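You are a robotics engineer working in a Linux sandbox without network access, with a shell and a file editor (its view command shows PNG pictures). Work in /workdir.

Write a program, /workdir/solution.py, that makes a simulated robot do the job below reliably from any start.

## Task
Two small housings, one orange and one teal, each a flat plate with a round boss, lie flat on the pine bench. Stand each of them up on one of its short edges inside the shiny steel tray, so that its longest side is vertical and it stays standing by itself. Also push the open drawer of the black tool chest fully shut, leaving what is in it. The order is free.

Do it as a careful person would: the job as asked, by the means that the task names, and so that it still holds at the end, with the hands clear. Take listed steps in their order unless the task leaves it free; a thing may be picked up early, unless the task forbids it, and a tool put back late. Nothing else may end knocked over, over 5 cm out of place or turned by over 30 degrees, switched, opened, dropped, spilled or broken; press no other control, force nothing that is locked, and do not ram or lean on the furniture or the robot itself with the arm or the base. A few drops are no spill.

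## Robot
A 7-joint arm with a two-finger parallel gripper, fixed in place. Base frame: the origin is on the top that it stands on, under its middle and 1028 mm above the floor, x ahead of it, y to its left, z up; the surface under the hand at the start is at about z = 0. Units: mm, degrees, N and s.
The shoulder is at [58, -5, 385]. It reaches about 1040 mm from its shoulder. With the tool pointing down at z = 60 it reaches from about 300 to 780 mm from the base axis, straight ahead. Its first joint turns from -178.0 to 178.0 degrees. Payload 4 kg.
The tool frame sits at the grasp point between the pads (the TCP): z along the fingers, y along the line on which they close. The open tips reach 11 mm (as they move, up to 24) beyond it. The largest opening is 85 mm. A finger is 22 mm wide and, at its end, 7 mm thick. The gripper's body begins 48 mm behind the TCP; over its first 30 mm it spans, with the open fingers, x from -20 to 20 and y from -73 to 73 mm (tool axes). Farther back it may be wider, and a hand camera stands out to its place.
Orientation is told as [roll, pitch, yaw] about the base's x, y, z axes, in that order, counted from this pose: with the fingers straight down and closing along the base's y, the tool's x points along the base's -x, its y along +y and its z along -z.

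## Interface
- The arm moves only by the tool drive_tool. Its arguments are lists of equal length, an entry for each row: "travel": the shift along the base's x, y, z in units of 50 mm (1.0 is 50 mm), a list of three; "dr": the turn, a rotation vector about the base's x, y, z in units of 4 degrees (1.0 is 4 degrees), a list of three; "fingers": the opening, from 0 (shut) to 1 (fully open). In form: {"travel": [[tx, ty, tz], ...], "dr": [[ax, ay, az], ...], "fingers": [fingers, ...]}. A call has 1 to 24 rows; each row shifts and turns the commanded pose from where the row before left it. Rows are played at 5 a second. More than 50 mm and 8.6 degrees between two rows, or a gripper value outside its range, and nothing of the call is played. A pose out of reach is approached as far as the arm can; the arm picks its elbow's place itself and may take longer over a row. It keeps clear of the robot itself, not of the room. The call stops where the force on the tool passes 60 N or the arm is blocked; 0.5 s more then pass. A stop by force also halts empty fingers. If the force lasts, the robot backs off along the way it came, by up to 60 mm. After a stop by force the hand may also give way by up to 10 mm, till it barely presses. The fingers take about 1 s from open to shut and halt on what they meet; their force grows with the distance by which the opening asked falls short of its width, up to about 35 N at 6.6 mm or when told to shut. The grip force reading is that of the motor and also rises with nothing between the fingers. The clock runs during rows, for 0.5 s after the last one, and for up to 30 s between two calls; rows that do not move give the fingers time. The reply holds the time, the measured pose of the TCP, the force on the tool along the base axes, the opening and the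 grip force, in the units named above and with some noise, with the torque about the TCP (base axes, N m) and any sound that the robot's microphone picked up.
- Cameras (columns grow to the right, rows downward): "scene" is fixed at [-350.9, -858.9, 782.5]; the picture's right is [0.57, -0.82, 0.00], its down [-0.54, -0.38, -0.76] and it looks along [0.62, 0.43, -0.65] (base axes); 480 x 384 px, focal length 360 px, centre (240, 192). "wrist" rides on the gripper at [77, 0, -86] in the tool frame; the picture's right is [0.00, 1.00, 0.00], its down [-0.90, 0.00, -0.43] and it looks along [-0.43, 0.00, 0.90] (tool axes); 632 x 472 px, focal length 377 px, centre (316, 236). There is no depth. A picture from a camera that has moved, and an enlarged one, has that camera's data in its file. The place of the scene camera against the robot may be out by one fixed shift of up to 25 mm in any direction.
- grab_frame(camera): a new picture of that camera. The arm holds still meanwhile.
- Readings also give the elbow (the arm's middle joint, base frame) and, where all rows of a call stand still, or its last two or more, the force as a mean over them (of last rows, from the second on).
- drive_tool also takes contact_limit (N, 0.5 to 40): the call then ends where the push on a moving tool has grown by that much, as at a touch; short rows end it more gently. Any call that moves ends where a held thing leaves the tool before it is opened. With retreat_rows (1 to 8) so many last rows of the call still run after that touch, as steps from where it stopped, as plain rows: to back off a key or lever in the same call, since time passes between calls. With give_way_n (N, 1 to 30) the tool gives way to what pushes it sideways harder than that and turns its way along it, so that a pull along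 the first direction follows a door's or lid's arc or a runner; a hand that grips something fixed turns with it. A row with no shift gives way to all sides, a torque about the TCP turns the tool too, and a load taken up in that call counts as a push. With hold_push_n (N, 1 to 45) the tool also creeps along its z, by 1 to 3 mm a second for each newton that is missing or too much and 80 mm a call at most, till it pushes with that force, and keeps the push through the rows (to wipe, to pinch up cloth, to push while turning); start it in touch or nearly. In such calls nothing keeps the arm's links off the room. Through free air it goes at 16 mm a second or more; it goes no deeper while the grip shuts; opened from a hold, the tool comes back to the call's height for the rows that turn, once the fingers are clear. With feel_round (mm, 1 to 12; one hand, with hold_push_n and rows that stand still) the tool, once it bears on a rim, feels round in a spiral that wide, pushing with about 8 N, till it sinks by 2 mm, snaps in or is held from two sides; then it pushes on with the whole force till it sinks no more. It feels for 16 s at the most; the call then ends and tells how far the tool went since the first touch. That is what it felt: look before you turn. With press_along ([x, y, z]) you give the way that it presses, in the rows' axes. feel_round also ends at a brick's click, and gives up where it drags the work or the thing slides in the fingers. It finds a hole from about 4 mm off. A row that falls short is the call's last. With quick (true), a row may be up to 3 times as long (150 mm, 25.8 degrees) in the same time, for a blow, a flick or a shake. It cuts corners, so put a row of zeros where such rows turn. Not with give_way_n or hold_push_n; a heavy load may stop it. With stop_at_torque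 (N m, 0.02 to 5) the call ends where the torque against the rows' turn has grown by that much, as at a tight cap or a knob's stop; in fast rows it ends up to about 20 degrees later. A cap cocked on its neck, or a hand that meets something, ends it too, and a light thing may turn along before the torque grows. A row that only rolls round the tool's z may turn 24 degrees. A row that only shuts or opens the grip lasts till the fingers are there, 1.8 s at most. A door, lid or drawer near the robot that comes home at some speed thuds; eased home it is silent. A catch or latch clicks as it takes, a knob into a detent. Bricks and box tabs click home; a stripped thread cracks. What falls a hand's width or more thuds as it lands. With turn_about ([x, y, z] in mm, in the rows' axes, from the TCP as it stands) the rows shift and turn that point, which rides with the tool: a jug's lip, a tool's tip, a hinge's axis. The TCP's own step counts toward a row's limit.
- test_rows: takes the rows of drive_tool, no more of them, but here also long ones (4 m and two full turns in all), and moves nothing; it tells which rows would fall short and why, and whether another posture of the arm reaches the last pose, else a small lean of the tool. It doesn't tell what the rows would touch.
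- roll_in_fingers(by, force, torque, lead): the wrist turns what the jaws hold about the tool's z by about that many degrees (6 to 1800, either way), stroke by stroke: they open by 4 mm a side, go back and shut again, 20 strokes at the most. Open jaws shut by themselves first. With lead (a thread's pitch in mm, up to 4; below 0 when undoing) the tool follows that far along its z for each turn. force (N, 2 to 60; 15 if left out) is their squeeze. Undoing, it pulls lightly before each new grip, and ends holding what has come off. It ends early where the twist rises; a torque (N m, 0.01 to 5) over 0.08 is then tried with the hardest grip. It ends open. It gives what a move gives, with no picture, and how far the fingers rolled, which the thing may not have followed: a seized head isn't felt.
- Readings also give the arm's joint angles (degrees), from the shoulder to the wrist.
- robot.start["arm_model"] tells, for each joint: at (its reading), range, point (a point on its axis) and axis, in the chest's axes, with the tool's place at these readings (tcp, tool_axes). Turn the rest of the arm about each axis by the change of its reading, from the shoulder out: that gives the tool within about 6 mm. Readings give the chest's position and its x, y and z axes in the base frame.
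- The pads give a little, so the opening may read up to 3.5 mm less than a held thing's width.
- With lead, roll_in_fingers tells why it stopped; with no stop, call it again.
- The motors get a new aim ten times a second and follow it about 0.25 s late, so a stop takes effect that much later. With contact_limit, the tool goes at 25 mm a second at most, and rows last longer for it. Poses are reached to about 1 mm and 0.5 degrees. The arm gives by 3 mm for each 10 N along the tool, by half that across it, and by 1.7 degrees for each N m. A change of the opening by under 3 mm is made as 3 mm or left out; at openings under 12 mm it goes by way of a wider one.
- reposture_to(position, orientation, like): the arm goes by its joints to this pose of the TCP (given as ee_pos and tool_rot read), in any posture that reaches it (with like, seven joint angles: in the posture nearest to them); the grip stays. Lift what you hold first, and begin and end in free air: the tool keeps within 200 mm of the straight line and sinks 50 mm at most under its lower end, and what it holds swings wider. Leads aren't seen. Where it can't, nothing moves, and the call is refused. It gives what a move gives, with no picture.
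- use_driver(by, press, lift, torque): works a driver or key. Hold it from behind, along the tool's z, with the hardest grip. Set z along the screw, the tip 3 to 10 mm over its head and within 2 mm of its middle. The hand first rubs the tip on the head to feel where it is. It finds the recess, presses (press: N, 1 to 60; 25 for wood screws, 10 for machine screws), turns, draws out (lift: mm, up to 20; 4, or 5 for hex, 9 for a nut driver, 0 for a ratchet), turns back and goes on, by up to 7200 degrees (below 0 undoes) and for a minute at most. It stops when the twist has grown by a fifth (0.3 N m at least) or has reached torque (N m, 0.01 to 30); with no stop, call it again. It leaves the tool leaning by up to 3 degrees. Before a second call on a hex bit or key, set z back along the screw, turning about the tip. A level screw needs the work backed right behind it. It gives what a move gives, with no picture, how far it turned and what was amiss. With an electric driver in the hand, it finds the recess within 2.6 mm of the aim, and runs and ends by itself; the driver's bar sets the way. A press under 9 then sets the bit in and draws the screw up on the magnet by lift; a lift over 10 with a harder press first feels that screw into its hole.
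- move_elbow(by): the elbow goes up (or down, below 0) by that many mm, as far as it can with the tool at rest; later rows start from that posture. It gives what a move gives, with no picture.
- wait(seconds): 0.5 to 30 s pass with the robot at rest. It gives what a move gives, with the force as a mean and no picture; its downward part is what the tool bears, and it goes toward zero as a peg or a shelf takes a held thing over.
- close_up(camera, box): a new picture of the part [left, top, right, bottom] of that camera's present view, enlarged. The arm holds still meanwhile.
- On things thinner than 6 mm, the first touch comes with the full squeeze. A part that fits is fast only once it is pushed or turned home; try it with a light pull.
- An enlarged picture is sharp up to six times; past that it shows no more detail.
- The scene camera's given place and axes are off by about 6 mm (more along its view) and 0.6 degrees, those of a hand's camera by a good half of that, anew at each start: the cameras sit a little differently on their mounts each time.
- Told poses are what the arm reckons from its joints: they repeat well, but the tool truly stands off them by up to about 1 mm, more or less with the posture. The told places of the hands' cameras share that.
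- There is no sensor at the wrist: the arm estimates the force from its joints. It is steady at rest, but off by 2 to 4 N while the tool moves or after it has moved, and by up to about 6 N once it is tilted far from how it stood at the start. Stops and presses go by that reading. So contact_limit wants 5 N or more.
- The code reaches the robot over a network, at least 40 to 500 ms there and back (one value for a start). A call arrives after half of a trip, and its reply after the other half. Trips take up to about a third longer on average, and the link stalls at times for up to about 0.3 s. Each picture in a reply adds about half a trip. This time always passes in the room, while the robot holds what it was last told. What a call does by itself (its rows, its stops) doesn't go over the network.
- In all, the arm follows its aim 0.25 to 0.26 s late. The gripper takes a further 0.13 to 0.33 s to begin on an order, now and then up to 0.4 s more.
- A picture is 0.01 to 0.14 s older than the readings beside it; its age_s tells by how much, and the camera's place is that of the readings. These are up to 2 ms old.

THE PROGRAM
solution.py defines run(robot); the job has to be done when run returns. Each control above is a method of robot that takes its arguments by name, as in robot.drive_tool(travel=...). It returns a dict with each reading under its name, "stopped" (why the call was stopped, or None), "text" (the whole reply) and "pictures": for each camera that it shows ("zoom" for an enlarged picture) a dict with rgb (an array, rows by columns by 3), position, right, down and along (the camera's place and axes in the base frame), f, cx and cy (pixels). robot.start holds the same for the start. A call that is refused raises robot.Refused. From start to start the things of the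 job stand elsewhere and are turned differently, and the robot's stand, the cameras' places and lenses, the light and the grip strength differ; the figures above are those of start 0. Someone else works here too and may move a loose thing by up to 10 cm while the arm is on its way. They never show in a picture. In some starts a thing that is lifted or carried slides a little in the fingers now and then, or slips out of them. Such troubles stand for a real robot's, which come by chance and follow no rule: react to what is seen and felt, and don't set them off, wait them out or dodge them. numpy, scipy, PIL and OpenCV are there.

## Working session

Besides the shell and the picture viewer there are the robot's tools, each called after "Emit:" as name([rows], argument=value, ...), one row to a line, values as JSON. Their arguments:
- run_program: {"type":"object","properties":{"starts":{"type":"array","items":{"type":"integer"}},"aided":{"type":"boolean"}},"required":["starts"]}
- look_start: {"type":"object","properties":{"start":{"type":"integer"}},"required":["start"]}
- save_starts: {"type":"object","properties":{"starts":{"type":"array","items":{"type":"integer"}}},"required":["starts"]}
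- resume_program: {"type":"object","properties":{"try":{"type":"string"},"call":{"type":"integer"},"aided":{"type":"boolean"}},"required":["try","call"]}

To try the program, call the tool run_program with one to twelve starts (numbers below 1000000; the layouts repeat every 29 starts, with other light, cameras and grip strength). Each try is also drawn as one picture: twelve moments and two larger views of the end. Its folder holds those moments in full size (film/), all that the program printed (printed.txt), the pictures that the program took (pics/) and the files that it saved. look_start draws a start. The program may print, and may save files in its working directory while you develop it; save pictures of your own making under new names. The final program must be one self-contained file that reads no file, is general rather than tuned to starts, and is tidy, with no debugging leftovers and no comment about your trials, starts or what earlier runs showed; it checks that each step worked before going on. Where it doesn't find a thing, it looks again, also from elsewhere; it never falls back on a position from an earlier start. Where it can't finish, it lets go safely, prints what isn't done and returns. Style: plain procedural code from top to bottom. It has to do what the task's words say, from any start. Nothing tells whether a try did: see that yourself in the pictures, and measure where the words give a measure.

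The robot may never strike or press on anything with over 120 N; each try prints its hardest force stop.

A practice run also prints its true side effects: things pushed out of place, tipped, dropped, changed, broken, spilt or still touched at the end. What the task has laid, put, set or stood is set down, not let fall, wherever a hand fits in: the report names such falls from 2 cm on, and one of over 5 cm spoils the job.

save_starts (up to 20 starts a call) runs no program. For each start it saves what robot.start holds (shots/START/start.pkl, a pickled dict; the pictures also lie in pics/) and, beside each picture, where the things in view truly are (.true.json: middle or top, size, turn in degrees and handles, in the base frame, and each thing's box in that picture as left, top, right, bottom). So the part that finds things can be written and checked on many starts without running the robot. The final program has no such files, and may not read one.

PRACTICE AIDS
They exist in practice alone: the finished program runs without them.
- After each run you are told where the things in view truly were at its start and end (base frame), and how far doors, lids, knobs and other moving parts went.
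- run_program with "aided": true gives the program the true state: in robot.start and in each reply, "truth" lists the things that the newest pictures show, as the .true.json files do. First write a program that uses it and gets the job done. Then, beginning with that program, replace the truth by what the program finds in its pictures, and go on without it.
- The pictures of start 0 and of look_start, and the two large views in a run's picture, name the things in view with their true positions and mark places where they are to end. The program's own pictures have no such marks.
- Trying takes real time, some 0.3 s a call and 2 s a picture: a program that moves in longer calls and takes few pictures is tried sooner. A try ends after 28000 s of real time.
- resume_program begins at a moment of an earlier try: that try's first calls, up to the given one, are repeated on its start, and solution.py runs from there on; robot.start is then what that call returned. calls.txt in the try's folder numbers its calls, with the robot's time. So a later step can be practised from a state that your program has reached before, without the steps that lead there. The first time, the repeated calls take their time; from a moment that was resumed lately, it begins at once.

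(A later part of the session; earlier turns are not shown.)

Emit:
run_program(starts=[4070,4071,4072,4073,4074,4075,4076,4077,4078,4079])

```text
start 4070: the program ran to its end; ended at 298 s after 137 calls; force stops 0; side effects: none; picture: runs/020_start4070/film.png
truly, at the start (base frame, mm): orange printed housing middle [321.0, -64.0, 10.0], turned -107.0 degrees; screw tray top [552.0, -99.0, 4.0], turned -135.0 degrees; teal printed housing middle [322.0, 163.0, 10.0], turned 49.0 degrees; tool chest tape drawer middle [893.0, -422.0, 38.0], slid to 120.0 (shut 0.0, open 242.0); teal tape roll middle [541.0, 334.0, 390.0], turned -43.0 degrees; blue tape roll middle [598.0, 277.0, 390.0], turned -48.0 degrees; green tape roll middle [485.0, 390.0, 390.0], turned -49.0 degrees; yellow tape roll middle [429.0, 445.0, 390.0], turned -45.0 degrees; spanner middle [582.0, 351.0, 491.0], turned -147.0 degrees; orange tape roll middle [376.0, 500.0, 390.0], turned -50.0 degrees; tape measure middle [565.0, 142.0, 33.0], turned -105.0 degrees; pliers middle [354.0, 294.0, 8.0], turned -125.0 degrees; screw tray middle [552.0, -99.0, 20.0], turned -135.0 degrees
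truly, at the end (base frame, mm): orange printed housing middle [580.0, -71.0, 29.0], turned -132.0 degrees; screw tray top [552.0, -99.0, 4.0], turned -135.0 degrees; teal printed housing middle [522.0, -128.0, 29.0], turned 41.0 degrees; tool chest tape drawer middle [978.0, -337.0, 38.0], slid to -0.0 (shut 0.0, open 242.0); screw tray middle [552.0, -99.0, 20.0], turned -135.0 degrees; tape measure middle [565.0, 142.0, 33.0], turned -105.0 degrees
truly, parts that move: tool chest tape drawer slides from 0 (shut) to 242 (open) mm: 120 at the start, -0 to 120 on the way, -0 at the end; tool chest wrench drawer slides from 0 (shut) to 242 (open) mm: 0 at the start, 0 to 0 on the way, 0 at the end; tool chest bit drawer slides from 0 (shut) to 242 (open) mm: 0 at the start, 0 to 0 on the way, 0 at the end; tool chest socket drawer slides from 0 (shut) to 242 (open) mm: 0 at the start, 0 to 0 on the way, 0 at the end; tool chest driver drawer slides from 0 (shut) to 242 (open) mm: 0 at the start, 0 to 0 on the way, 0 at the end
Done: drawer shut, both housings stand in the tray.

start 4071: the program ran to its end; ended at 355 s after 143 calls; force stops 0; side effects: none; picture: runs/020_start4071/film.png
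truly, at the start (base frame, mm): orange printed housing middle [369.0, -7.0, 10.0], turned -40.0 degrees; screw tray top [516.0, -64.0, 4.0], turned -135.0 degrees; teal printed housing middle [574.0, 86.0, 10.0], turned 69.0 degrees; tool chest tape drawer middle [858.0, -386.0, 38.0], slid to 120.0 (shut 0.0, open 242.0); tape measure middle [530.0, 177.0, 33.0], turned -105.0 degrees; screw tray middle [516.0, -64.0, 20.0], turned -135.0 degrees; red tape roll middle [637.0, -226.0, 30.0], turned -43.0 degrees; pliers middle [318.0, 329.0, 8.0], turned -125.0 degrees
truly, at the end (base frame, mm): orange printed housing middle [543.0, -37.0, 29.0], turned 49.0 degrees; screw tray top [516.0, -64.0, 4.0], turned -135.0 degrees; teal printed housing middle [487.0, -90.0, 29.0], turned -123.0 degrees; tool chest tape drawer middle [943.0, -302.0, 38.0], slid to 0.0 (shut 0.0, open 242.0); screw tray middle [516.0, -64.0, 20.0], turned -135.0 degrees; tape measure middle [530.0, 177.0, 33.0], turned -105.0 degrees
truly, parts that move: tool chest tape drawer slides from 0 (shut) to 242 (open) mm: 120 at the start, -0 to 120 on the way, 0 at the end; tool chest bit drawer slides from 0 (shut) to 242 (open) mm: 0 at the start, 0 to 0 on the way, 0 at the end; tool chest wrench drawer slides from 0 (shut) to 242 (open) mm: 0 at the start, 0 to 0 on the way, 0 at the end; tool chest driver drawer slides from 0 (shut) to 242 (open) mm: 0 at the start, 0 to 0 on the way, 0 at the end; tool chest socket drawer slides from 0 (shut) to 242 (open) mm: 0 at the start, 0 to 0 on the way, 0 at the end; tool chest lid turns from 0 (shut) to 80 (open) degrees: -0 at the start, -0 to -0 on the way, -0 at the end
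The teal housing has slid in the fingers.
Done: drawer shut, both housings stand in the tray.

start 4072: the program ran to its end; ended at 473 s after 208 calls; force stops 0; side effects: none; picture: runs/020_start4072/film.png
truly, at the start (base frame, mm): orange printed housing middle [326.0, 240.0, 10.0], turned -125.0 degrees; screw tray top [481.0, -28.0, 4.0], turned -135.0 degrees; teal printed housing middle [293.0, 108.0, 10.0], turned 105.0 degrees; tool chest tape drawer middle [823.0, -351.0, 38.0], slid to 120.0 (shut 0.0, open 242.0); eight millimeter wrench middle [725.0, -40.0, 199.0], turned -44.0 degrees; red tape roll middle [602.0, -190.0, 30.0], turned -43.0 degrees; orange tape roll middle [653.0, -251.0, 30.0], turned -46.0 degrees; screw tray middle [481.0, -28.0, 20.0], turned -135.0 degrees; forty grit flap disc middle [716.0, -137.0, 26.0], turned -44.0 degrees; yellow tape roll middle [708.0, -302.0, 30.0], turned -46.0 degrees; sixty grit flap disc middle [806.0, -235.0, 26.0], turned -45.0 degrees; green tape roll middle [758.0, -362.0, 30.0], turned -45.0 degrees; tool chest socket drawer middle [912.0, -262.0, 254.0], slid to 0.0 (shut 0.0, open 242.0); tool chest wrench drawer middle [912.0, -262.0, 204.0], slid to 0.0 (shut 0.0, open 242.0); tool chest bit drawer middle [912.0, -262.0, 154.0], slid to 0.0 (shut 0.0, open 242.0); tool chest lid middle [948.0, -226.0, 362.0], turned to -0.0 degrees (shut 0.0, open 80.0)
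truly, at the end (base frame, mm): orange printed housing middle [446.0, -58.0, 29.0], turned 32.0 degrees; screw tray top [481.0, -28.0, 4.0], turned -135.0 degrees; teal printed housing middle [512.0, 0.0, 29.0], turned -132.0 degrees; tool chest tape drawer middle [908.0, -266.0, 38.0], slid to 0.0 (shut 0.0, open 242.0); screw tray middle [481.0, -28.0, 20.0], turned -135.0 degrees; tape measure middle [494.0, 213.0, 33.0], turned -105.0 degrees; blue tape roll middle [528.0, 347.0, 390.0], turned -48.0 degrees; pliers middle [283.0, 364.0, 8.0], turned -125.0 degrees; teal tape roll middle [470.0, 404.0, 390.0], turned -43.0 degrees
truly, parts that move: tool chest tape drawer slides from 0 (shut) to 242 (open) mm: 120 at the start, 0 to 120 on the way, 0 at the end; tool chest socket drawer slides from 0 (shut) to 242 (open) mm: 0 at the start, 0 to 0 on the way, 0 at the end; tool chest wrench drawer slides from 0 (shut) to 242 (open) mm: 0 at the start, 0 to 0 on the way, 0 at the end; tool chest bit drawer slides from 0 (shut) to 242 (open) mm: 0 at the start, 0 to 0 on the way, 0 at the end; tool chest lid turns from 0 (shut) to 80 (open) degrees: -0 at the start, -0 to -0 on the way, -0 at the end; tool chest driver drawer slides from 0 (shut) to 242 (open) mm: 0 at the start, 0 to 0 on the way, 0 at the end
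The orange housing has slipped out of the fingers.
The teal housing has slipped out of the fingers.
The orange housing has slid in the fingers.
Done: drawer shut, both housings stand in the tray.

start 4073: the program ran to its end; ended at 314 s after 134 calls; force stops 0; side effects: none; picture: runs/020_start4073/film.png
truly, at the start (base frame, mm): orange printed housing middle [172.0, -232.0, 10.0], turned -49.0 degrees; screw tray top [270.0, -410.0, 4.0], turned 180.0 degrees; teal printed housing middle [376.0, -89.0, 10.0], turned -177.0 degrees; tool chest tape drawer middle [284.0, -880.0, 38.0], slid to 120.0 (shut 0.0, open 242.0); blue tape roll middle [569.0, -178.0, 390.0], turned -93.0 degrees; teal tape roll middle [568.0, -97.0, 390.0], turned -88.0 degrees; tape measure middle [450.0, -250.0, 33.0], turned -150.0 degrees; screw tray middle [270.0, -410.0, 20.0], turned 180.0 degrees
truly, at the end (base frame, mm): orange printed housing middle [237.0, -426.0, 29.0], turned -39.0 degrees; screw tray top [270.0, -410.0, 4.0], turned 180.0 degrees; teal printed housing middle [312.0, -409.0, 29.0], turned 83.0 degrees; tool chest tape drawer middle [404.0, -880.0, 38.0], slid to 0.0 (shut 0.0, open 242.0); screw tray middle [270.0, -410.0, 20.0], turned 180.0 degrees; tape measure middle [450.0, -250.0, 33.0], turned -150.0 degrees; blue tape roll middle [569.0, -178.0, 390.0], turned -93.0 degrees; teal tape roll middle [568.0, -97.0, 390.0], turned -88.0 degrees; pliers middle [408.0, 7.0, 8.0], turned -170.0 degrees
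truly, parts that move: tool chest tape drawer slides from 0 (shut) to 242 (open) mm: 120 at the start, 0 to 120 on the way, 0 at the end; tool chest wrench drawer slides from 0 (shut) to 242 (open) mm: 0 at the start, 0 to 0 on the way, 0 at the end; tool chest bit drawer slides from 0 (shut) to 242 (open) mm: 0 at the start, 0 to 0 on the way, 0 at the end; tool chest socket drawer slides from 0 (shut) to 242 (open) mm: 0 at the start, 0 to 0 on the way, 0 at the end; tool chest driver drawer slides from 0 (shut) to 242 (open) mm: 0 at the start, 0 to 0 on the way, 0 at the end
Done: drawer shut, both housings stand in the tray.

start 4074: the program ran to its end; ended at 368 s after 159 calls; force stops 0; side effects: none; picture: runs/020_start4074/film.png
truly, at the start (base frame, mm): orange printed housing middle [310.0, 168.0, 10.0], turned -154.0 degrees; screw tray top [481.0, -99.0, 4.0], turned -135.0 degrees; teal printed housing middle [399.0, -192.0, 10.0], turned -48.0 degrees; tool chest tape drawer middle [823.0, -422.0, 38.0], slid to 120.0 (shut 0.0, open 242.0); screw tray middle [481.0, -99.0, 20.0], turned -135.0 degrees; red tape roll middle [602.0, -261.0, 30.0], turned -43.0 degrees; forty grit flap disc middle [716.0, -208.0, 26.0], turned -44.0 degrees; orange tape roll middle [653.0, -322.0, 30.0], turned -46.0 degrees; tape measure middle [495.0, 142.0, 33.0], turned -105.0 degrees; yellow tape roll middle [708.0, -373.0, 30.0], turned -46.0 degrees; blue tape roll middle [528.0, 277.0, 390.0], turned -48.0 degrees; tool chest socket drawer middle [912.0, -332.0, 254.0], slid to 0.0 (shut 0.0, open 242.0); tool chest wrench drawer middle [912.0, -332.0, 204.0], slid to 0.0 (shut 0.0, open 242.0)
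truly, at the end (base frame, mm): orange printed housing middle [513.0, -71.0, 29.0], turned 124.0 degrees; screw tray top [481.0, -99.0, 4.0], turned -135.0 degrees; teal printed housing middle [457.0, -124.0, 29.0], turned -67.0 degrees; tool chest tape drawer middle [908.0, -337.0, 38.0], slid to -0.0 (shut 0.0, open 242.0); screw tray middle [481.0, -99.0, 20.0], turned -135.0 degrees; tape measure middle [495.0, 142.0, 33.0], turned -105.0 degrees; tool chest wrench drawer middle [912.0, -332.0, 204.0], slid to 0.0 (shut 0.0, open 242.0); tool chest socket drawer middle [912.0, -332.0, 254.0], slid to 0.0 (shut 0.0, open 242.0)
truly, parts that move: tool chest tape drawer slides from 0 (shut) to 242 (open) mm: 120 at the start, -0 to 120 on the way, -0 at the end; tool chest socket drawer slides from 0 (shut) to 242 (open) mm: 0 at the start, 0 to 0 on the way, 0 at the end; tool chest wrench drawer slides from 0 (shut) to 242 (open) mm: 0 at the start, 0 to 0 on the way, 0 at the end; tool chest bit drawer slides from 0 (shut) to 242 (open) mm: 0 at the start, 0 to 0 on the way, 0 at the end; tool chest driver drawer slides from 0 (shut) to 242 (open) mm: 0 at the start, 0 to 0 on the way, 0 at the end
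The teal housing has slipped out of the fingers.
Done: drawer shut, both housings stand in the tray.

start 4075: the program ran to its end; ended at 314 s after 146 calls; force stops 0; side effects: none; picture: runs/020_start4075/film.png
truly, at the start (base frame, mm): orange printed housing middle [592.0, 136.0, 10.0], turned 139.0 degrees; screw tray top [516.0, -64.0, 4.0], turned -135.0 degrees; teal printed housing middle [308.0, 4.0, 10.0], turned 39.0 degrees; tool chest tape drawer middle [858.0, -386.0, 38.0], slid to 120.0 (shut 0.0, open 242.0); red tape roll middle [637.0, -226.0, 30.0], turned -43.0 degrees; orange tape roll middle [688.0, -286.0, 30.0], turned -46.0 degrees; screw tray middle [516.0, -64.0, 20.0], turned -135.0 degrees; yellow tape roll middle [744.0, -337.0, 30.0], turned -46.0 degrees
truly, at the end (base frame, mm): orange printed housing middle [547.0, -38.0, 29.0], turned 78.0 degrees; screw tray top [516.0, -64.0, 4.0], turned -135.0 degrees; teal printed housing middle [487.0, -90.0, 29.0], turned 42.0 degrees; tool chest tape drawer middle [943.0, -302.0, 38.0], slid to 0.0 (shut 0.0, open 242.0); screw tray middle [516.0, -64.0, 20.0], turned -135.0 degrees; tape measure middle [530.0, 177.0, 33.0], turned -105.0 degrees; blue tape roll middle [563.0, 312.0, 390.0], turned -48.0 degrees; pliers middle [318.0, 329.0, 8.0], turned -125.0 degrees
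truly, parts that move: tool chest tape drawer slides from 0 (shut) to 242 (open) mm: 120 at the start, 0 to 120 on the way, 0 at the end; tool chest wrench drawer slides from 0 (shut) to 242 (open) mm: 0 at the start, 0 to 0 on the way, 0 at the end; tool chest bit drawer slides from 0 (shut) to 242 (open) mm: 0 at the start, 0 to 0 on the way, 0 at the end; tool chest socket drawer slides from 0 (shut) to 242 (open) mm: 0 at the start, 0 to 0 on the way, 0 at the end; tool chest driver drawer slides from 0 (shut) to 242 (open) mm: 0 at the start, 0 to 0 on the way, 0 at the end; tool chest lid turns from 0 (shut) to 80 (open) degrees: -0 at the start, -0 to -0 on the way, -0 at the end
The orange housing has slid in the fingers.
The orange housing has slipped out of the fingers.
The teal housing has slid in the fingers.
Done: drawer shut, both housings stand in the tray.

start 4076: the program ran to its end; ended at 284 s after 130 calls; force stops 0; side effects: none; picture: runs/020_start4076/film.png
truly, at the start (base frame, mm): orange printed housing middle [605.0, 188.0, 10.0], turned 114.0 degrees; screw tray top [481.0, -28.0, 4.0], turned -135.0 degrees; teal printed housing middle [375.0, 47.0, 10.0], turned 164.0 degrees; tool chest tape drawer middle [823.0, -351.0, 38.0], slid to 120.0 (shut 0.0, open 242.0); blue tape roll middle [528.0, 347.0, 390.0], turned -48.0 degrees; screw tray middle [481.0, -28.0, 20.0], turned -135.0 degrees; tape measure middle [495.0, 212.0, 33.0], turned -105.0 degrees; red tape roll middle [602.0, -190.0, 30.0], turned -43.0 degrees; orange tape roll middle [653.0, -251.0, 30.0], turned -46.0 degrees
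truly, at the end (base frame, mm): orange printed housing middle [512.0, -1.0, 29.0], turned 81.0 degrees; screw tray top [481.0, -28.0, 4.0], turned -135.0 degrees; teal printed housing middle [453.0, -57.0, 29.0], turned -120.0 degrees; tool chest tape drawer middle [908.0, -266.0, 38.0], slid to -0.0 (shut 0.0, open 242.0); screw tray middle [481.0, -28.0, 20.0], turned -135.0 degrees; tape measure middle [495.0, 212.0, 33.0], turned -105.0 degrees; blue tape roll middle [528.0, 347.0, 390.0], turned -48.0 degrees
truly, parts that move: tool chest tape drawer slides from 0 (shut) to 242 (open) mm: 120 at the start, -0 to 120 on the way, -0 at the end; tool chest wrench drawer slides from 0 (shut) to 242 (open) mm: 0 at the start, 0 to 0 on the way, 0 at the end; tool chest bit drawer slides from 0 (shut) to 242 (open) mm: 0 at the start, 0 to 0 on the way, 0 at the end; tool chest socket drawer slides from 0 (shut) to 242 (open) mm: 0 at the start, 0 to 0 on the way, 0 at the end; tool chest driver drawer slides from 0 (shut) to 242 (open) mm: 0 at the start, 0 to 0 on the way, 0 at the end; tool chest lid turns from 0 (shut) to 80 (open) degrees: -0 at the start, -0 to -0 on the way, -0 at the end
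Done: drawer shut, both housings stand in the tray.

start 4077: the program ran to its end; ended at 202 s after 90 calls; force stops 0; side effects: none; picture: runs/020_start4077/film.png
truly, at the start (base frame, mm): orange printed housing middle [305.0, -208.0, 10.0], turned -162.0 degrees; screw tray top [320.0, -460.0, 4.0], turned 180.0 degrees; teal printed housing middle [118.0, -236.0, 10.0], turned 5.0 degrees; tool chest tape drawer middle [334.0, -930.0, 38.0], slid to 120.0 (shut 0.0, open 242.0)
truly, at the end (base frame, mm): orange printed housing middle [361.0, -459.0, 29.0], turned -172.0 degrees; screw tray top [320.0, -460.0, 4.0], turned -180.0 degrees; teal printed housing middle [283.0, -461.0, 29.0], turned 7.0 degrees; tool chest tape drawer middle [454.0, -930.0, 38.0], slid to -0.0 (shut 0.0, open 242.0); screw tray middle [320.0, -460.0, 20.0], turned -180.0 degrees; tape measure middle [500.0, -300.0, 33.0], turned -150.0 degrees
truly, parts that move: tool chest tape drawer slides from 0 (shut) to 242 (open) mm: 120 at the start, -0 to 120 on the way, -0 at the end; tool chest bit drawer slides from 0 (shut) to 242 (open) mm: 0 at the start, 0 to 0 on the way, 0 at the end; tool chest wrench drawer slides from 0 (shut) to 242 (open) mm: 0 at the start, 0 to 0 on the way, 0 at the end; tool chest driver drawer slides from 0 (shut) to 242 (open) mm: 0 at the start, 0 to 0 on the way, 0 at the end; tool chest socket drawer slides from 0 (shut) to 242 (open) mm: 0 at the start, 0 to 0 on the way, 0 at the end
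Done: drawer shut, both housings stand in the tray.

start 4078: the program ran to its end; ended at 204 s after 90 calls; force stops 0; side effects: none; picture: runs/020_start4078/film.png
truly, at the start (base frame, mm): orange printed housing middle [452.0, 320.0, 10.0], turned 153.0 degrees; screw tray top [516.0, -64.0, 4.0], turned -135.0 degrees; teal printed housing middle [407.0, -20.0, 10.0], turned 118.0 degrees; tool chest tape drawer middle [858.0, -386.0, 38.0], slid to 120.0 (shut 0.0, open 242.0); blue tape roll middle [563.0, 312.0, 390.0], turned -48.0 degrees; teal tape roll middle [505.0, 369.0, 390.0], turned -43.0 degrees; tape measure middle [530.0, 177.0, 33.0], turned -105.0 degrees; rubber mallet middle [602.0, 332.0, 626.0], turned -136.0 degrees; spanner middle [547.0, 386.0, 491.0], turned -147.0 degrees; green tape roll middle [450.0, 425.0, 390.0], turned -49.0 degrees; screw tray middle [516.0, -64.0, 20.0], turned -135.0 degrees; red tape roll middle [637.0, -226.0, 30.0], turned -43.0 degrees
truly, at the end (base frame, mm): orange printed housing middle [543.0, -30.0, 29.0], turned 175.0 degrees; screw tray top [516.0, -64.0, 4.0], turned -135.0 degrees; teal printed housing middle [486.0, -91.0, 29.0], turned 87.0 degrees; tool chest tape drawer middle [943.0, -302.0, 38.0], slid to 0.0 (shut 0.0, open 242.0); screw tray middle [516.0, -64.0, 20.0], turned -135.0 degrees; tape measure middle [530.0, 177.0, 33.0], turned -105.0 degrees; blue tape roll middle [563.0, 312.0, 390.0], turned -48.0 degrees; pliers middle [318.0, 329.0, 8.0], turned -125.0 degrees; teal tape roll middle [505.0, 369.0, 390.0], turned -43.0 degrees
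truly, parts that move: tool chest tape drawer slides from 0 (shut) to 242 (open) mm: 120 at the start, -0 to 120 on the way, 0 at the end; tool chest driver drawer slides from 0 (shut) to 242 (open) mm: 0 at the start, 0 to 0 on the way, 0 at the end; tool chest bit drawer slides from 0 (shut) to 242 (open) mm: 0 at the start, 0 to 0 on the way, 0 at the end; tool chest wrench drawer slides from 0 (shut) to 242 (open) mm: 0 at the start, 0 to 0 on the way, 0 at the end; tool chest socket drawer slides from 0 (shut) to 242 (open) mm: 0 at the start, 0 to 0 on the way, 0 at the end; tool chest lid turns from 0 (shut) to 80 (open) degrees: -0 at the start, -0 to -0 on the way, -0 at the end
Done: drawer shut, both housings stand in the tray.

start 4079: the program ran to its end; ended at 188 s after 86 calls; force stops 0; side effects: none; picture: runs/020_start4079/film.png
truly, at the start (base frame, mm): orange printed housing middle [314.0, 64.0, 10.0], turned -53.0 degrees; screw tray top [481.0, -28.0, 4.0], turned -135.0 degrees; teal printed housing middle [404.0, 286.0, 10.0], turned -152.0 degrees; tool chest tape drawer middle [823.0, -351.0, 38.0], slid to 120.0 (shut 0.0, open 242.0); red tape roll middle [602.0, -190.0, 30.0], turned -43.0 degrees; orange tape roll middle [653.0, -251.0, 30.0], turned -46.0 degrees; yellow tape roll middle [708.0, -302.0, 30.0], turned -46.0 degrees; forty grit flap disc middle [716.0, -137.0, 26.0], turned -44.0 degrees; green tape roll middle [758.0, -362.0, 30.0], turned -45.0 degrees; sixty grit flap disc middle [806.0, -235.0, 26.0], turned -45.0 degrees; tool chest socket drawer middle [912.0, -262.0, 254.0], slid to 0.0 (shut 0.0, open 242.0); screw tray middle [481.0, -28.0, 20.0], turned -135.0 degrees;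 tool chest wrench drawer middle [912.0, -262.0, 204.0], slid to 0.0 (shut 0.0, open 242.0); tool chest bit drawer middle [912.0, -262.0, 154.0], slid to 0.0 (shut 0.0, open 242.0); tool chest driver drawer middle [912.0, -262.0, 104.0], slid to 0.0 (shut 0.0, open 242.0); sixteen millimeter hex socket middle [942.0, -361.0, 263.0], turned -46.0 degrees
truly, at the end (base frame, mm): orange printed housing middle [448.0, -57.0, 29.0], turned -78.0 degrees; screw tray top [481.0, -28.0, 4.0], turned -135.0 degrees; teal printed housing middle [504.0, -1.0, 29.0], turned 160.0 degrees; tool chest tape drawer middle [908.0, -266.0, 38.0], slid to 0.0 (shut 0.0, open 242.0); screw tray middle [481.0, -28.0, 20.0], turned -135.0 degrees; tape measure middle [495.0, 212.0, 33.0], turned -105.0 degrees; blue tape roll middle [528.0, 347.0, 390.0], turned -48.0 degrees; teal tape roll middle [470.0, 404.0, 390.0], turned -43.0 degrees
truly, parts that move: tool chest tape drawer slides from 0 (shut) to 242 (open) mm: 120 at the start, -0 to 120 on the way, 0 at the end; tool chest socket drawer slides from 0 (shut) to 242 (open) mm: 0 at the start, 0 to 0 on the way, 0 at the end; tool chest wrench drawer slides from 0 (shut) to 242 (open) mm: 0 at the start, 0 to 0 on the way, 0 at the end; tool chest bit drawer slides from 0 (shut) to 242 (open) mm: 0 at the start, 0 to 0 on the way, 0 at the end; tool chest driver drawer slides from 0 (shut) to 242 (open) mm: 0 at the start, 0 to 0 on the way, 0 at the end; tool chest lid turns from 0 (shut) to 80 (open) degrees: -0 at the start, -0 to -0 on the way, -0 at the end
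Done: drawer shut, both housings stand in the tray.
```

```bash
cd /workdir; cmp solution.py v/solution_020.py && echo "solution.py unchanged since run 020"
```

```text
solution.py unchanged since run 020
```

View /workdir/runs/020_start4072/film.png

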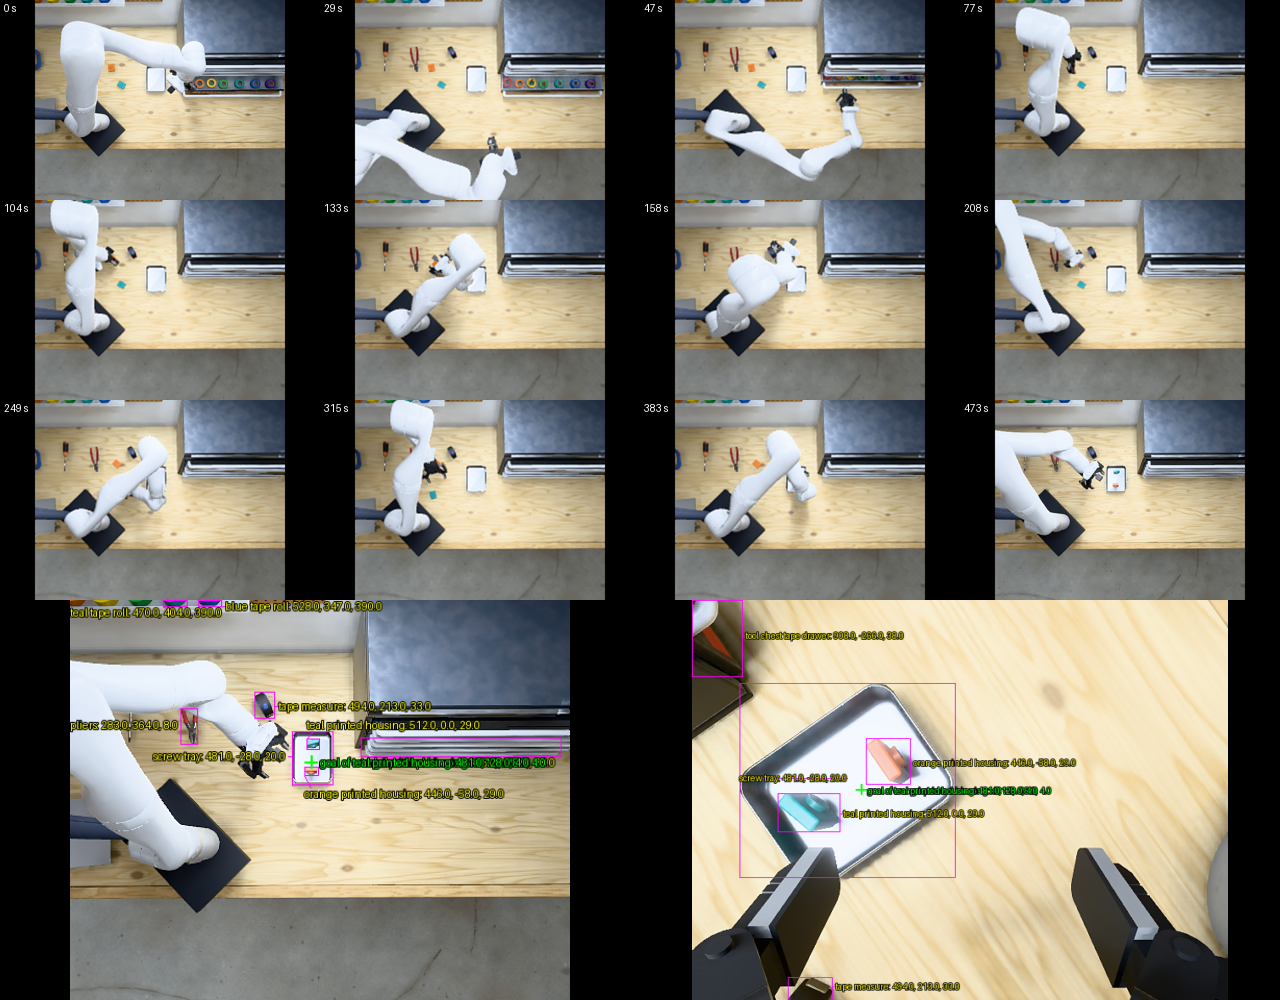

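Emit:
run_program(starts=[4080,4081,4082,4083,4084,4085,4086,4087,4088])

```text
start 4080: the program ran to its end; ended at 258 s after 114 calls; force stops 0; side effects: none; picture: runs/021_start4080/film.png
truly, at the start (base frame, mm): orange printed housing middle [559.0, 154.0, 10.0], turned -149.0 degrees; screw tray top [481.0, -28.0, 4.0], turned -135.0 degrees; teal printed housing middle [325.0, -147.0, 10.0], turned 64.0 degrees; tool chest tape drawer middle [823.0, -351.0, 38.0], slid to 120.0 (shut 0.0, open 242.0); screw tray middle [481.0, -28.0, 20.0], turned -135.0 degrees; red tape roll middle [602.0, -190.0, 30.0], turned -43.0 degrees; forty grit flap disc middle [716.0, -137.0, 26.0], turned -44.0 degrees; orange tape roll middle [653.0, -251.0, 30.0], turned -46.0 degrees; tape measure middle [495.0, 212.0, 33.0], turned -105.0 degrees; yellow tape roll middle [708.0, -302.0, 30.0], turned -46.0 degrees; sixty grit flap disc middle [806.0, -235.0, 26.0], turned -45.0 degrees; tool chest socket drawer middle [912.0, -262.0, 254.0], slid to 0.0 (shut 0.0, open 242.0); tool chest wrench drawer middle [912.0, -262.0, 204.0], slid to 0.0 (shut 0.0, open 242.0); tool chest bit drawer middle [912.0, -262.0, 154.0], slid to 0.0 (shut 0.0, open 242.0); green tape roll middle [758.0, -362.0, 30.0], turned -45.0 degrees
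truly, at the end (base frame, mm): orange printed housing middle [513.0, 1.0, 29.0], turned -101.0 degrees; screw tray top [481.0, -28.0, 4.0], turned -135.0 degrees; teal printed housing middle [452.0, -57.0, 29.0], turned -136.0 degrees; tool chest tape drawer middle [908.0, -266.0, 38.0], slid to 0.0 (shut 0.0, open 242.0); screw tray middle [481.0, -28.0, 20.0], turned -135.0 degrees; tape measure middle [495.0, 212.0, 33.0], turned -105.0 degrees; blue tape roll middle [528.0, 347.0, 390.0], turned -48.0 degrees; pliers middle [283.0, 364.0, 8.0], turned -125.0 degrees
truly, parts that move: tool chest tape drawer slides from 0 (shut) to 242 (open) mm: 120 at the start, -0 to 120 on the way, 0 at the end; tool chest socket drawer slides from 0 (shut) to 242 (open) mm: 0 at the start, 0 to 0 on the way, 0 at the end; tool chest wrench drawer slides from 0 (shut) to 242 (open) mm: 0 at the start, 0 to 0 on the way, 0 at the end; tool chest bit drawer slides from 0 (shut) to 242 (open) mm: 0 at the start, 0 to 0 on the way, 0 at the end; tool chest driver drawer slides from 0 (shut) to 242 (open) mm: 0 at the start, 0 to 0 on the way, 0 at the end; tool chest lid turns from 0 (shut) to 80 (open) degrees: -0 at the start, -0 to -0 on the way, -0 at the end
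Done: drawer shut, both housings stand in the tray.

start 4081: the program ran to its end; ended at 233 s after 110 calls; force stops 0; side effects: none; picture: runs/021_start4081/film.png
truly, at the start (base frame, mm): orange printed housing middle [386.0, 253.0, 10.0], turned 54.0 degrees; screw tray top [516.0, -64.0, 4.0], turned -135.0 degrees; teal printed housing middle [276.0, 117.0, 10.0], turned -119.0 degrees; tool chest tape drawer middle [858.0, -386.0, 38.0], slid to 120.0 (shut 0.0, open 242.0); blue tape roll middle [563.0, 312.0, 390.0], turned -48.0 degrees; green tape roll middle [450.0, 426.0, 390.0], turned -49.0 degrees; rubber mallet middle [601.0, 332.0, 626.0], turned -136.0 degrees; tape measure middle [530.0, 177.0, 33.0], turned -105.0 degrees; pliers middle [318.0, 329.0, 8.0], turned -125.0 degrees
truly, at the end (base frame, mm): orange printed housing middle [548.0, -32.0, 29.0], turned 75.0 degrees; screw tray top [516.0, -64.0, 4.0], turned -135.0 degrees; teal printed housing middle [489.0, -93.0, 29.0], turned -139.0 degrees; tool chest tape drawer middle [943.0, -301.0, 38.0], slid to 0.0 (shut 0.0, open 242.0); screw tray middle [516.0, -64.0, 20.0], turned -135.0 degrees; tape measure middle [530.0, 177.0, 33.0], turned -105.0 degrees; blue tape roll middle [563.0, 312.0, 390.0], turned -48.0 degrees; teal tape roll middle [505.0, 369.0, 390.0], turned -43.0 degrees
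truly, parts that move: tool chest tape drawer slides from 0 (shut) to 242 (open) mm: 120 at the start, -0 to 120 on the way, 0 at the end; tool chest driver drawer slides from 0 (shut) to 242 (open) mm: 0 at the start, 0 to 0 on the way, 0 at the end; tool chest bit drawer slides from 0 (shut) to 242 (open) mm: 0 at the start, 0 to 0 on the way, 0 at the end; tool chest wrench drawer slides from 0 (shut) to 242 (open) mm: 0 at the start, 0 to 0 on the way, 0 at the end; tool chest socket drawer slides from 0 (shut) to 242 (open) mm: 0 at the start, 0 to 0 on the way, 0 at the end
The teal housing has slid in the fingers.
Done: drawer shut, both housings stand in the tray.

start 4082: the program ran to its end; ended at 238 s after 90 calls; force stops 0; side effects: none; picture: runs/021_start4082/film.png
truly, at the start (base frame, mm): orange printed housing middle [95.0, 275.0, 10.0], turned -54.0 degrees; screw tray top [460.0, 320.0, 4.0], turned -90.0 degrees; teal printed housing middle [341.0, 373.0, 10.0], turned 19.0 degrees; tool chest tape drawer middle [930.0, 333.0, 38.0], slid to 120.0 (shut 0.0, open 242.0); red tape roll middle [660.0, 291.0, 30.0], turned 2.0 degrees; screw tray middle [460.0, 320.0, 20.0], turned -90.0 degrees; orange tape roll middle [739.0, 284.0, 30.0], turned -1.0 degrees; yellow tape roll middle [814.0, 287.0, 30.0], turned -1.0 degrees; forty grit flap disc middle [703.0, 409.0, 26.0], turned 1.0 degrees
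truly, at the end (base frame, mm): orange printed housing middle [442.0, 364.0, 29.0], turned 17.0 degrees; screw tray top [460.0, 320.0, 4.0], turned -90.0 degrees; teal printed housing middle [456.0, 279.0, 29.0], turned -19.0 degrees; tool chest tape drawer middle [930.0, 453.0, 38.0], slid to 0.0 (shut 0.0, open 242.0); screw tray middle [460.0, 320.0, 20.0], turned -90.0 degrees; tape measure middle [300.0, 500.0, 33.0], turned -60.0 degrees; blue tape roll middle [228.0, 619.0, 390.0], turned -3.0 degrees
truly, parts that move: tool chest tape drawer slides from 0 (shut) to 242 (open) mm: 120 at the start, -0 to 120 on the way, 0 at the end; tool chest bit drawer slides from 0 (shut) to 242 (open) mm: 0 at the start, 0 to 0 on the way, 0 at the end; tool chest wrench drawer slides from 0 (shut) to 242 (open) mm: 0 at the start, 0 to 0 on the way, 0 at the end; tool chest driver drawer slides from 0 (shut) to 242 (open) mm: 0 at the start, 0 to 0 on the way, 0 at the end; tool chest socket drawer slides from 0 (shut) to 242 (open) mm: 0 at the start, 0 to 0 on the way, 0 at the end
Done: drawer shut, both housings stand in the tray.

start 4083: the program ran to its end; ended at 203 s after 92 calls; force stops 0; side effects: none; picture: runs/021_start4083/film.png
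truly, at the start (base frame, mm): orange printed housing middle [485.0, -194.0, 10.0], turned 94.0 degrees; screw tray top [320.0, -460.0, 4.0], turned 180.0 degrees; teal printed housing middle [190.0, -202.0, 10.0], turned 99.0 degrees; tool chest tape drawer middle [333.0, -930.0, 38.0], slid to 120.0 (shut 0.0, open 242.0)
truly, at the end (base frame, mm): orange printed housing middle [351.0, -476.0, 29.0], turned -115.0 degrees; screw tray top [320.0, -460.0, 4.0], turned 180.0 degrees; teal printed housing middle [283.0, -461.0, 29.0], turned 2.0 degrees; tool chest tape drawer middle [453.0, -930.0, 38.0], slid to 0.0 (shut 0.0, open 242.0); screw tray middle [320.0, -460.0, 20.0], turned 180.0 degrees; tape measure middle [500.0, -300.0, 33.0], turned -150.0 degrees
truly, parts that move: tool chest tape drawer slides from 0 (shut) to 242 (open) mm: 120 at the start, 0 to 120 on the way, 0 at the end; tool chest bit drawer slides from 0 (shut) to 242 (open) mm: 0 at the start, 0 to 0 on the way, 0 at the end; tool chest wrench drawer slides from 0 (shut) to 242 (open) mm: 0 at the start, 0 to 0 on the way, 0 at the end; tool chest driver drawer slides from 0 (shut) to 242 (open) mm: 0 at the start, 0 to 0 on the way, 0 at the end; tool chest socket drawer slides from 0 (shut) to 242 (open) mm: 0 at the start, 0 to 0 on the way, 0 at the end
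The teal housing has slid in the fingers.
Done: drawer shut, both housings stand in the tray.

start 4084: the program ran to its end; ended at 259 s after 111 calls; force stops 0; side effects: none; picture: runs/021_start4084/film.png
truly, at the start (base frame, mm): orange printed housing middle [245.0, -163.0, 10.0], turned -91.0 degrees; screw tray top [320.0, -360.0, 4.0], turned 180.0 degrees; teal printed housing middle [184.0, -260.0, 10.0], turned 90.0 degrees; tool chest tape drawer middle [333.0, -830.0, 38.0], slid to 120.0 (shut 0.0, open 242.0)
truly, at the end (base frame, mm): orange printed housing middle [291.0, -375.0, 29.0], turned -44.0 degrees; screw tray top [320.0, -360.0, 4.0], turned 180.0 degrees; teal printed housing middle [360.0, -362.0, 29.0], turned 87.0 degrees; tool chest tape drawer middle [453.0, -830.0, 38.0], slid to -0.0 (shut 0.0, open 242.0); screw tray middle [320.0, -360.0, 20.0], turned 180.0 degrees; tape measure middle [500.0, -200.0, 33.0], turned -150.0 degrees
truly, parts that move: tool chest tape drawer slides from 0 (shut) to 242 (open) mm: 120 at the start, -0 to 120 on the way, -0 at the end; tool chest bit drawer slides from 0 (shut) to 242 (open) mm: 0 at the start, 0 to 0 on the way, 0 at the end; tool chest wrench drawer slides from 0 (shut) to 242 (open) mm: 0 at the start, 0 to 0 on the way, 0 at the end; tool chest driver drawer slides from 0 (shut) to 242 (open) mm: 0 at the start, 0 to 0 on the way, 0 at the end; tool chest socket drawer slides from 0 (shut) to 242 (open) mm: 0 at the start, 0 to 0 on the way, 0 at the end
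Done: drawer shut, both housings stand in the tray.

start 4085: the program ran to its end; ended at 272 s after 119 calls; force stops 0; side effects: none; picture: runs/021_start4085/film.png
truly, at the start (base frame, mm): orange printed housing middle [389.0, 446.0, 10.0], turned -130.0 degrees; screw tray top [445.0, 7.0, 4.0], turned -135.0 degrees; teal printed housing middle [310.0, 304.0, 10.0], turned -179.0 degrees; tool chest tape drawer middle [787.0, -316.0, 38.0], slid to 120.0 (shut 0.0, open 242.0); blue tape roll middle [492.0, 383.0, 390.0], turned -48.0 degrees; tape measure middle [459.0, 248.0, 33.0], turned -105.0 degrees; screw tray middle [445.0, 7.0, 20.0], turned -135.0 degrees; pliers middle [248.0, 400.0, 8.0], turned -125.0 degrees; red tape roll middle [567.0, -155.0, 30.0], turned -43.0 degrees; forty grit flap disc middle [681.0, -102.0, 26.0], turned -44.0 degrees
truly, at the end (base frame, mm): orange printed housing middle [465.0, 31.0, 29.0], turned 155.0 degrees; screw tray top [445.0, 7.0, 4.0], turned -135.0 degrees; teal printed housing middle [417.0, -17.0, 29.0], turned 95.0 degrees; tool chest tape drawer middle [872.0, -231.0, 38.0], slid to 0.0 (shut 0.0, open 242.0); screw tray middle [445.0, 7.0, 20.0], turned -135.0 degrees; tape measure middle [459.0, 248.0, 33.0], turned -105.0 degrees; blue tape roll middle [492.0, 383.0, 390.0], turned -48.0 degrees; pliers middle [248.0, 400.0, 8.0], turned -125.0 degrees
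truly, parts that move: tool chest tape drawer slides from 0 (shut) to 242 (open) mm: 120 at the start, -0 to 120 on the way, 0 at the end; tool chest wrench drawer slides from 0 (shut) to 242 (open) mm: 0 at the start, 0 to 0 on the way, 0 at the end; tool chest bit drawer slides from 0 (shut) to 242 (open) mm: 0 at the start, 0 to 0 on the way, 0 at the end; tool chest socket drawer slides from 0 (shut) to 242 (open) mm: 0 at the start, 0 to 0 on the way, 0 at the end; tool chest driver drawer slides from 0 (shut) to 242 (open) mm: 0 at the start, 0 to 0 on the way, 0 at the end; tool chest lid turns from 0 (shut) to 80 (open) degrees: -0 at the start, -0 to -0 on the way, -0 at the end
The orange housing has slid in the fingers.
The teal housing has slid in the fingers.
Done: drawer shut, both housings stand in the tray.

start 4086: the program ran to its end; ended at 257 s after 107 calls; force stops 0; side effects: none; picture: runs/021_start4086/film.png
truly, at the start (base frame, mm): orange printed housing middle [532.0, 144.0, 10.0], turned 29.0 degrees; screw tray top [445.0, -64.0, 4.0], turned -135.0 degrees; teal printed housing middle [347.0, 210.0, 10.0], turned -96.0 degrees; tool chest tape drawer middle [787.0, -386.0, 38.0], slid to 120.0 (shut 0.0, open 242.0); red tape roll middle [567.0, -226.0, 30.0], turned -43.0 degrees; orange tape roll middle [617.0, -286.0, 30.0], turned -46.0 degrees; yellow tape roll middle [673.0, -337.0, 30.0], turned -46.0 degrees; screw tray middle [445.0, -64.0, 20.0], turned -135.0 degrees
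truly, at the end (base frame, mm): orange printed housing middle [463.0, -24.0, 29.0], turned -7.0 degrees; screw tray top [445.0, -64.0, 4.0], turned -135.0 degrees; teal printed housing middle [418.0, -94.0, 29.0], turned 111.0 degrees; tool chest tape drawer middle [872.0, -302.0, 38.0], slid to 0.0 (shut 0.0, open 242.0); screw tray middle [445.0, -64.0, 20.0], turned -135.0 degrees; tape measure middle [459.0, 177.0, 33.0], turned -105.0 degrees; pliers middle [248.0, 329.0, 8.0], turned -125.0 degrees
truly, parts that move: tool chest tape drawer slides from 0 (shut) to 242 (open) mm: 120 at the start, -0 to 120 on the way, 0 at the end; tool chest wrench drawer slides from 0 (shut) to 242 (open) mm: 0 at the start, 0 to 0 on the way, 0 at the end; tool chest bit drawer slides from 0 (shut) to 242 (open) mm: 0 at the start, 0 to 0 on the way, 0 at the end; tool chest socket drawer slides from 0 (shut) to 242 (open) mm: 0 at the start, 0 to 0 on the way, 0 at the end; tool chest driver drawer slides from 0 (shut) to 242 (open) mm: 0 at the start, 0 to 0 on the way, 0 at the end; tool chest lid turns from 0 (shut) to 80 (open) degrees: -0 at the start, -0 to -0 on the way, -0 at the end
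Done: drawer shut, both housings stand in the tray.

start 4087: the program ran to its end; ended at 203 s after 94 calls; force stops 0; side effects: none; picture: runs/021_start4087/film.png
truly, at the start (base frame, mm): orange printed housing middle [378.0, 197.0, 10.0], turned 147.0 degrees; screw tray top [481.0, -99.0, 4.0], turned -135.0 degrees; teal printed housing middle [325.0, -145.0, 10.0], turned 38.0 degrees; tool chest tape drawer middle [823.0, -422.0, 38.0], slid to 120.0 (shut 0.0, open 242.0); blue tape roll middle [528.0, 277.0, 390.0], turned -48.0 degrees; tape measure middle [495.0, 142.0, 33.0], turned -105.0 degrees; screw tray middle [481.0, -99.0, 20.0], turned -135.0 degrees; pliers middle [283.0, 294.0, 8.0], turned -125.0 degrees; red tape roll middle [602.0, -261.0, 30.0], turned -43.0 degrees
truly, at the end (base frame, mm): orange printed housing middle [505.0, -70.0, 29.0], turned 171.0 degrees; screw tray top [481.0, -99.0, 4.0], turned -135.0 degrees; teal printed housing middle [455.0, -122.0, 29.0], turned -9.0 degrees; tool chest tape drawer middle [908.0, -337.0, 38.0], slid to 0.0 (shut 0.0, open 242.0); screw tray middle [481.0, -99.0, 20.0], turned -135.0 degrees; tape measure middle [495.0, 142.0, 33.0], turned -105.0 degrees
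truly, parts that move: tool chest tape drawer slides from 0 (shut) to 242 (open) mm: 120 at the start, -0 to 120 on the way, 0 at the end; tool chest wrench drawer slides from 0 (shut) to 242 (open) mm: 0 at the start, 0 to 0 on the way, 0 at the end; tool chest bit drawer slides from 0 (shut) to 242 (open) mm: 0 at the start, 0 to 0 on the way, 0 at the end; tool chest socket drawer slides from 0 (shut) to 242 (open) mm: 0 at the start, 0 to 0 on the way, 0 at the end; tool chest driver drawer slides from 0 (shut) to 242 (open) mm: 0 at the start, 0 to 0 on the way, 0 at the end
The orange housing has slid in the fingers.
Done: drawer shut, both housings stand in the tray.

start 4088: the program ran to its end; ended at 230 s after 94 calls; force stops 0; side effects: none; picture: runs/021_start4088/film.png
truly, at the start (base frame, mm): orange printed housing middle [377.0, 295.0, 10.0], turned 8.0 degrees; screw tray top [445.0, -64.0, 4.0], turned -135.0 degrees; teal printed housing middle [259.0, 185.0, 10.0], turned -8.0 degrees; tool chest tape drawer middle [787.0, -386.0, 38.0], slid to 120.0 (shut 0.0, open 242.0); nine millimeter hex socket middle [699.0, -202.0, 262.0], turned -46.0 degrees; red tape roll middle [567.0, -226.0, 30.0], turned -43.0 degrees; orange tape roll middle [617.0, -286.0, 30.0], turned -46.0 degrees; yellow tape roll middle [673.0, -337.0, 30.0], turned -46.0 degrees; screw tray middle [445.0, -64.0, 20.0], turned -135.0 degrees; forty grit flap disc middle [681.0, -172.0, 26.0], turned -44.0 degrees; tool chest socket drawer middle [877.0, -297.0, 254.0], slid to 0.0 (shut 0.0, open 242.0); green tape roll middle [722.0, -398.0, 30.0], turned -45.0 degrees
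truly, at the end (base frame, mm): orange printed housing middle [434.0, -96.0, 29.0], turned -94.0 degrees; screw tray top [446.0, -64.0, 4.0], turned -135.0 degrees; teal printed housing middle [462.0, -21.0, 29.0], turned -61.0 degrees; tool chest tape drawer middle [872.0, -301.0, 38.0], slid to -0.0 (shut 0.0, open 242.0); tape measure middle [459.0, 177.0, 33.0], turned -105.0 degrees; screw tray middle [446.0, -64.0, 20.0], turned -135.0 degrees; teal tape roll middle [435.0, 369.0, 390.0], turned -43.0 degrees; rubber mallet middle [531.0, 332.0, 626.0], turned -136.0 degrees; green tape roll middle [379.0, 426.0, 390.0], turned -49.0 degrees; spanner middle [476.0, 386.0, 491.0], turned -147.0 degrees; pliers middle [248.0, 329.0, 8.0], turned -125.0 degrees
truly, parts that move: tool chest tape drawer slides from 0 (shut) to 242 (open) mm: 120 at the start, -0 to 120 on the way, -0 at the end; tool chest socket drawer slides from 0 (shut) to 242 (open) mm: 0 at the start, 0 to 0 on the way, 0 at the end; tool chest wrench drawer slides from 0 (shut) to 242 (open) mm: 0 at the start, 0 to 0 on the way, 0 at the end; tool chest bit drawer slides from 0 (shut) to 242 (open) mm: 0 at the start, 0 to 0 on the way, 0 at the end; tool chest driver drawer slides from 0 (shut) to 242 (open) mm: 0 at the start, 0 to 0 on the way, 0 at the end; tool chest lid turns from 0 (shut) to 80 (open) degrees: -0 at the start, -0 to -0 on the way, -0 at the end
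Done: drawer shut, both housings stand in the tray.
```

```bash
cd /workdir && cmp solution.py v/solution_020.py && echo same && python3 lint.py solution.py; wc -l solution.py
```

```text
same
undefined set()
unused ['run']
dup set()
long []
1481 solution.py
```

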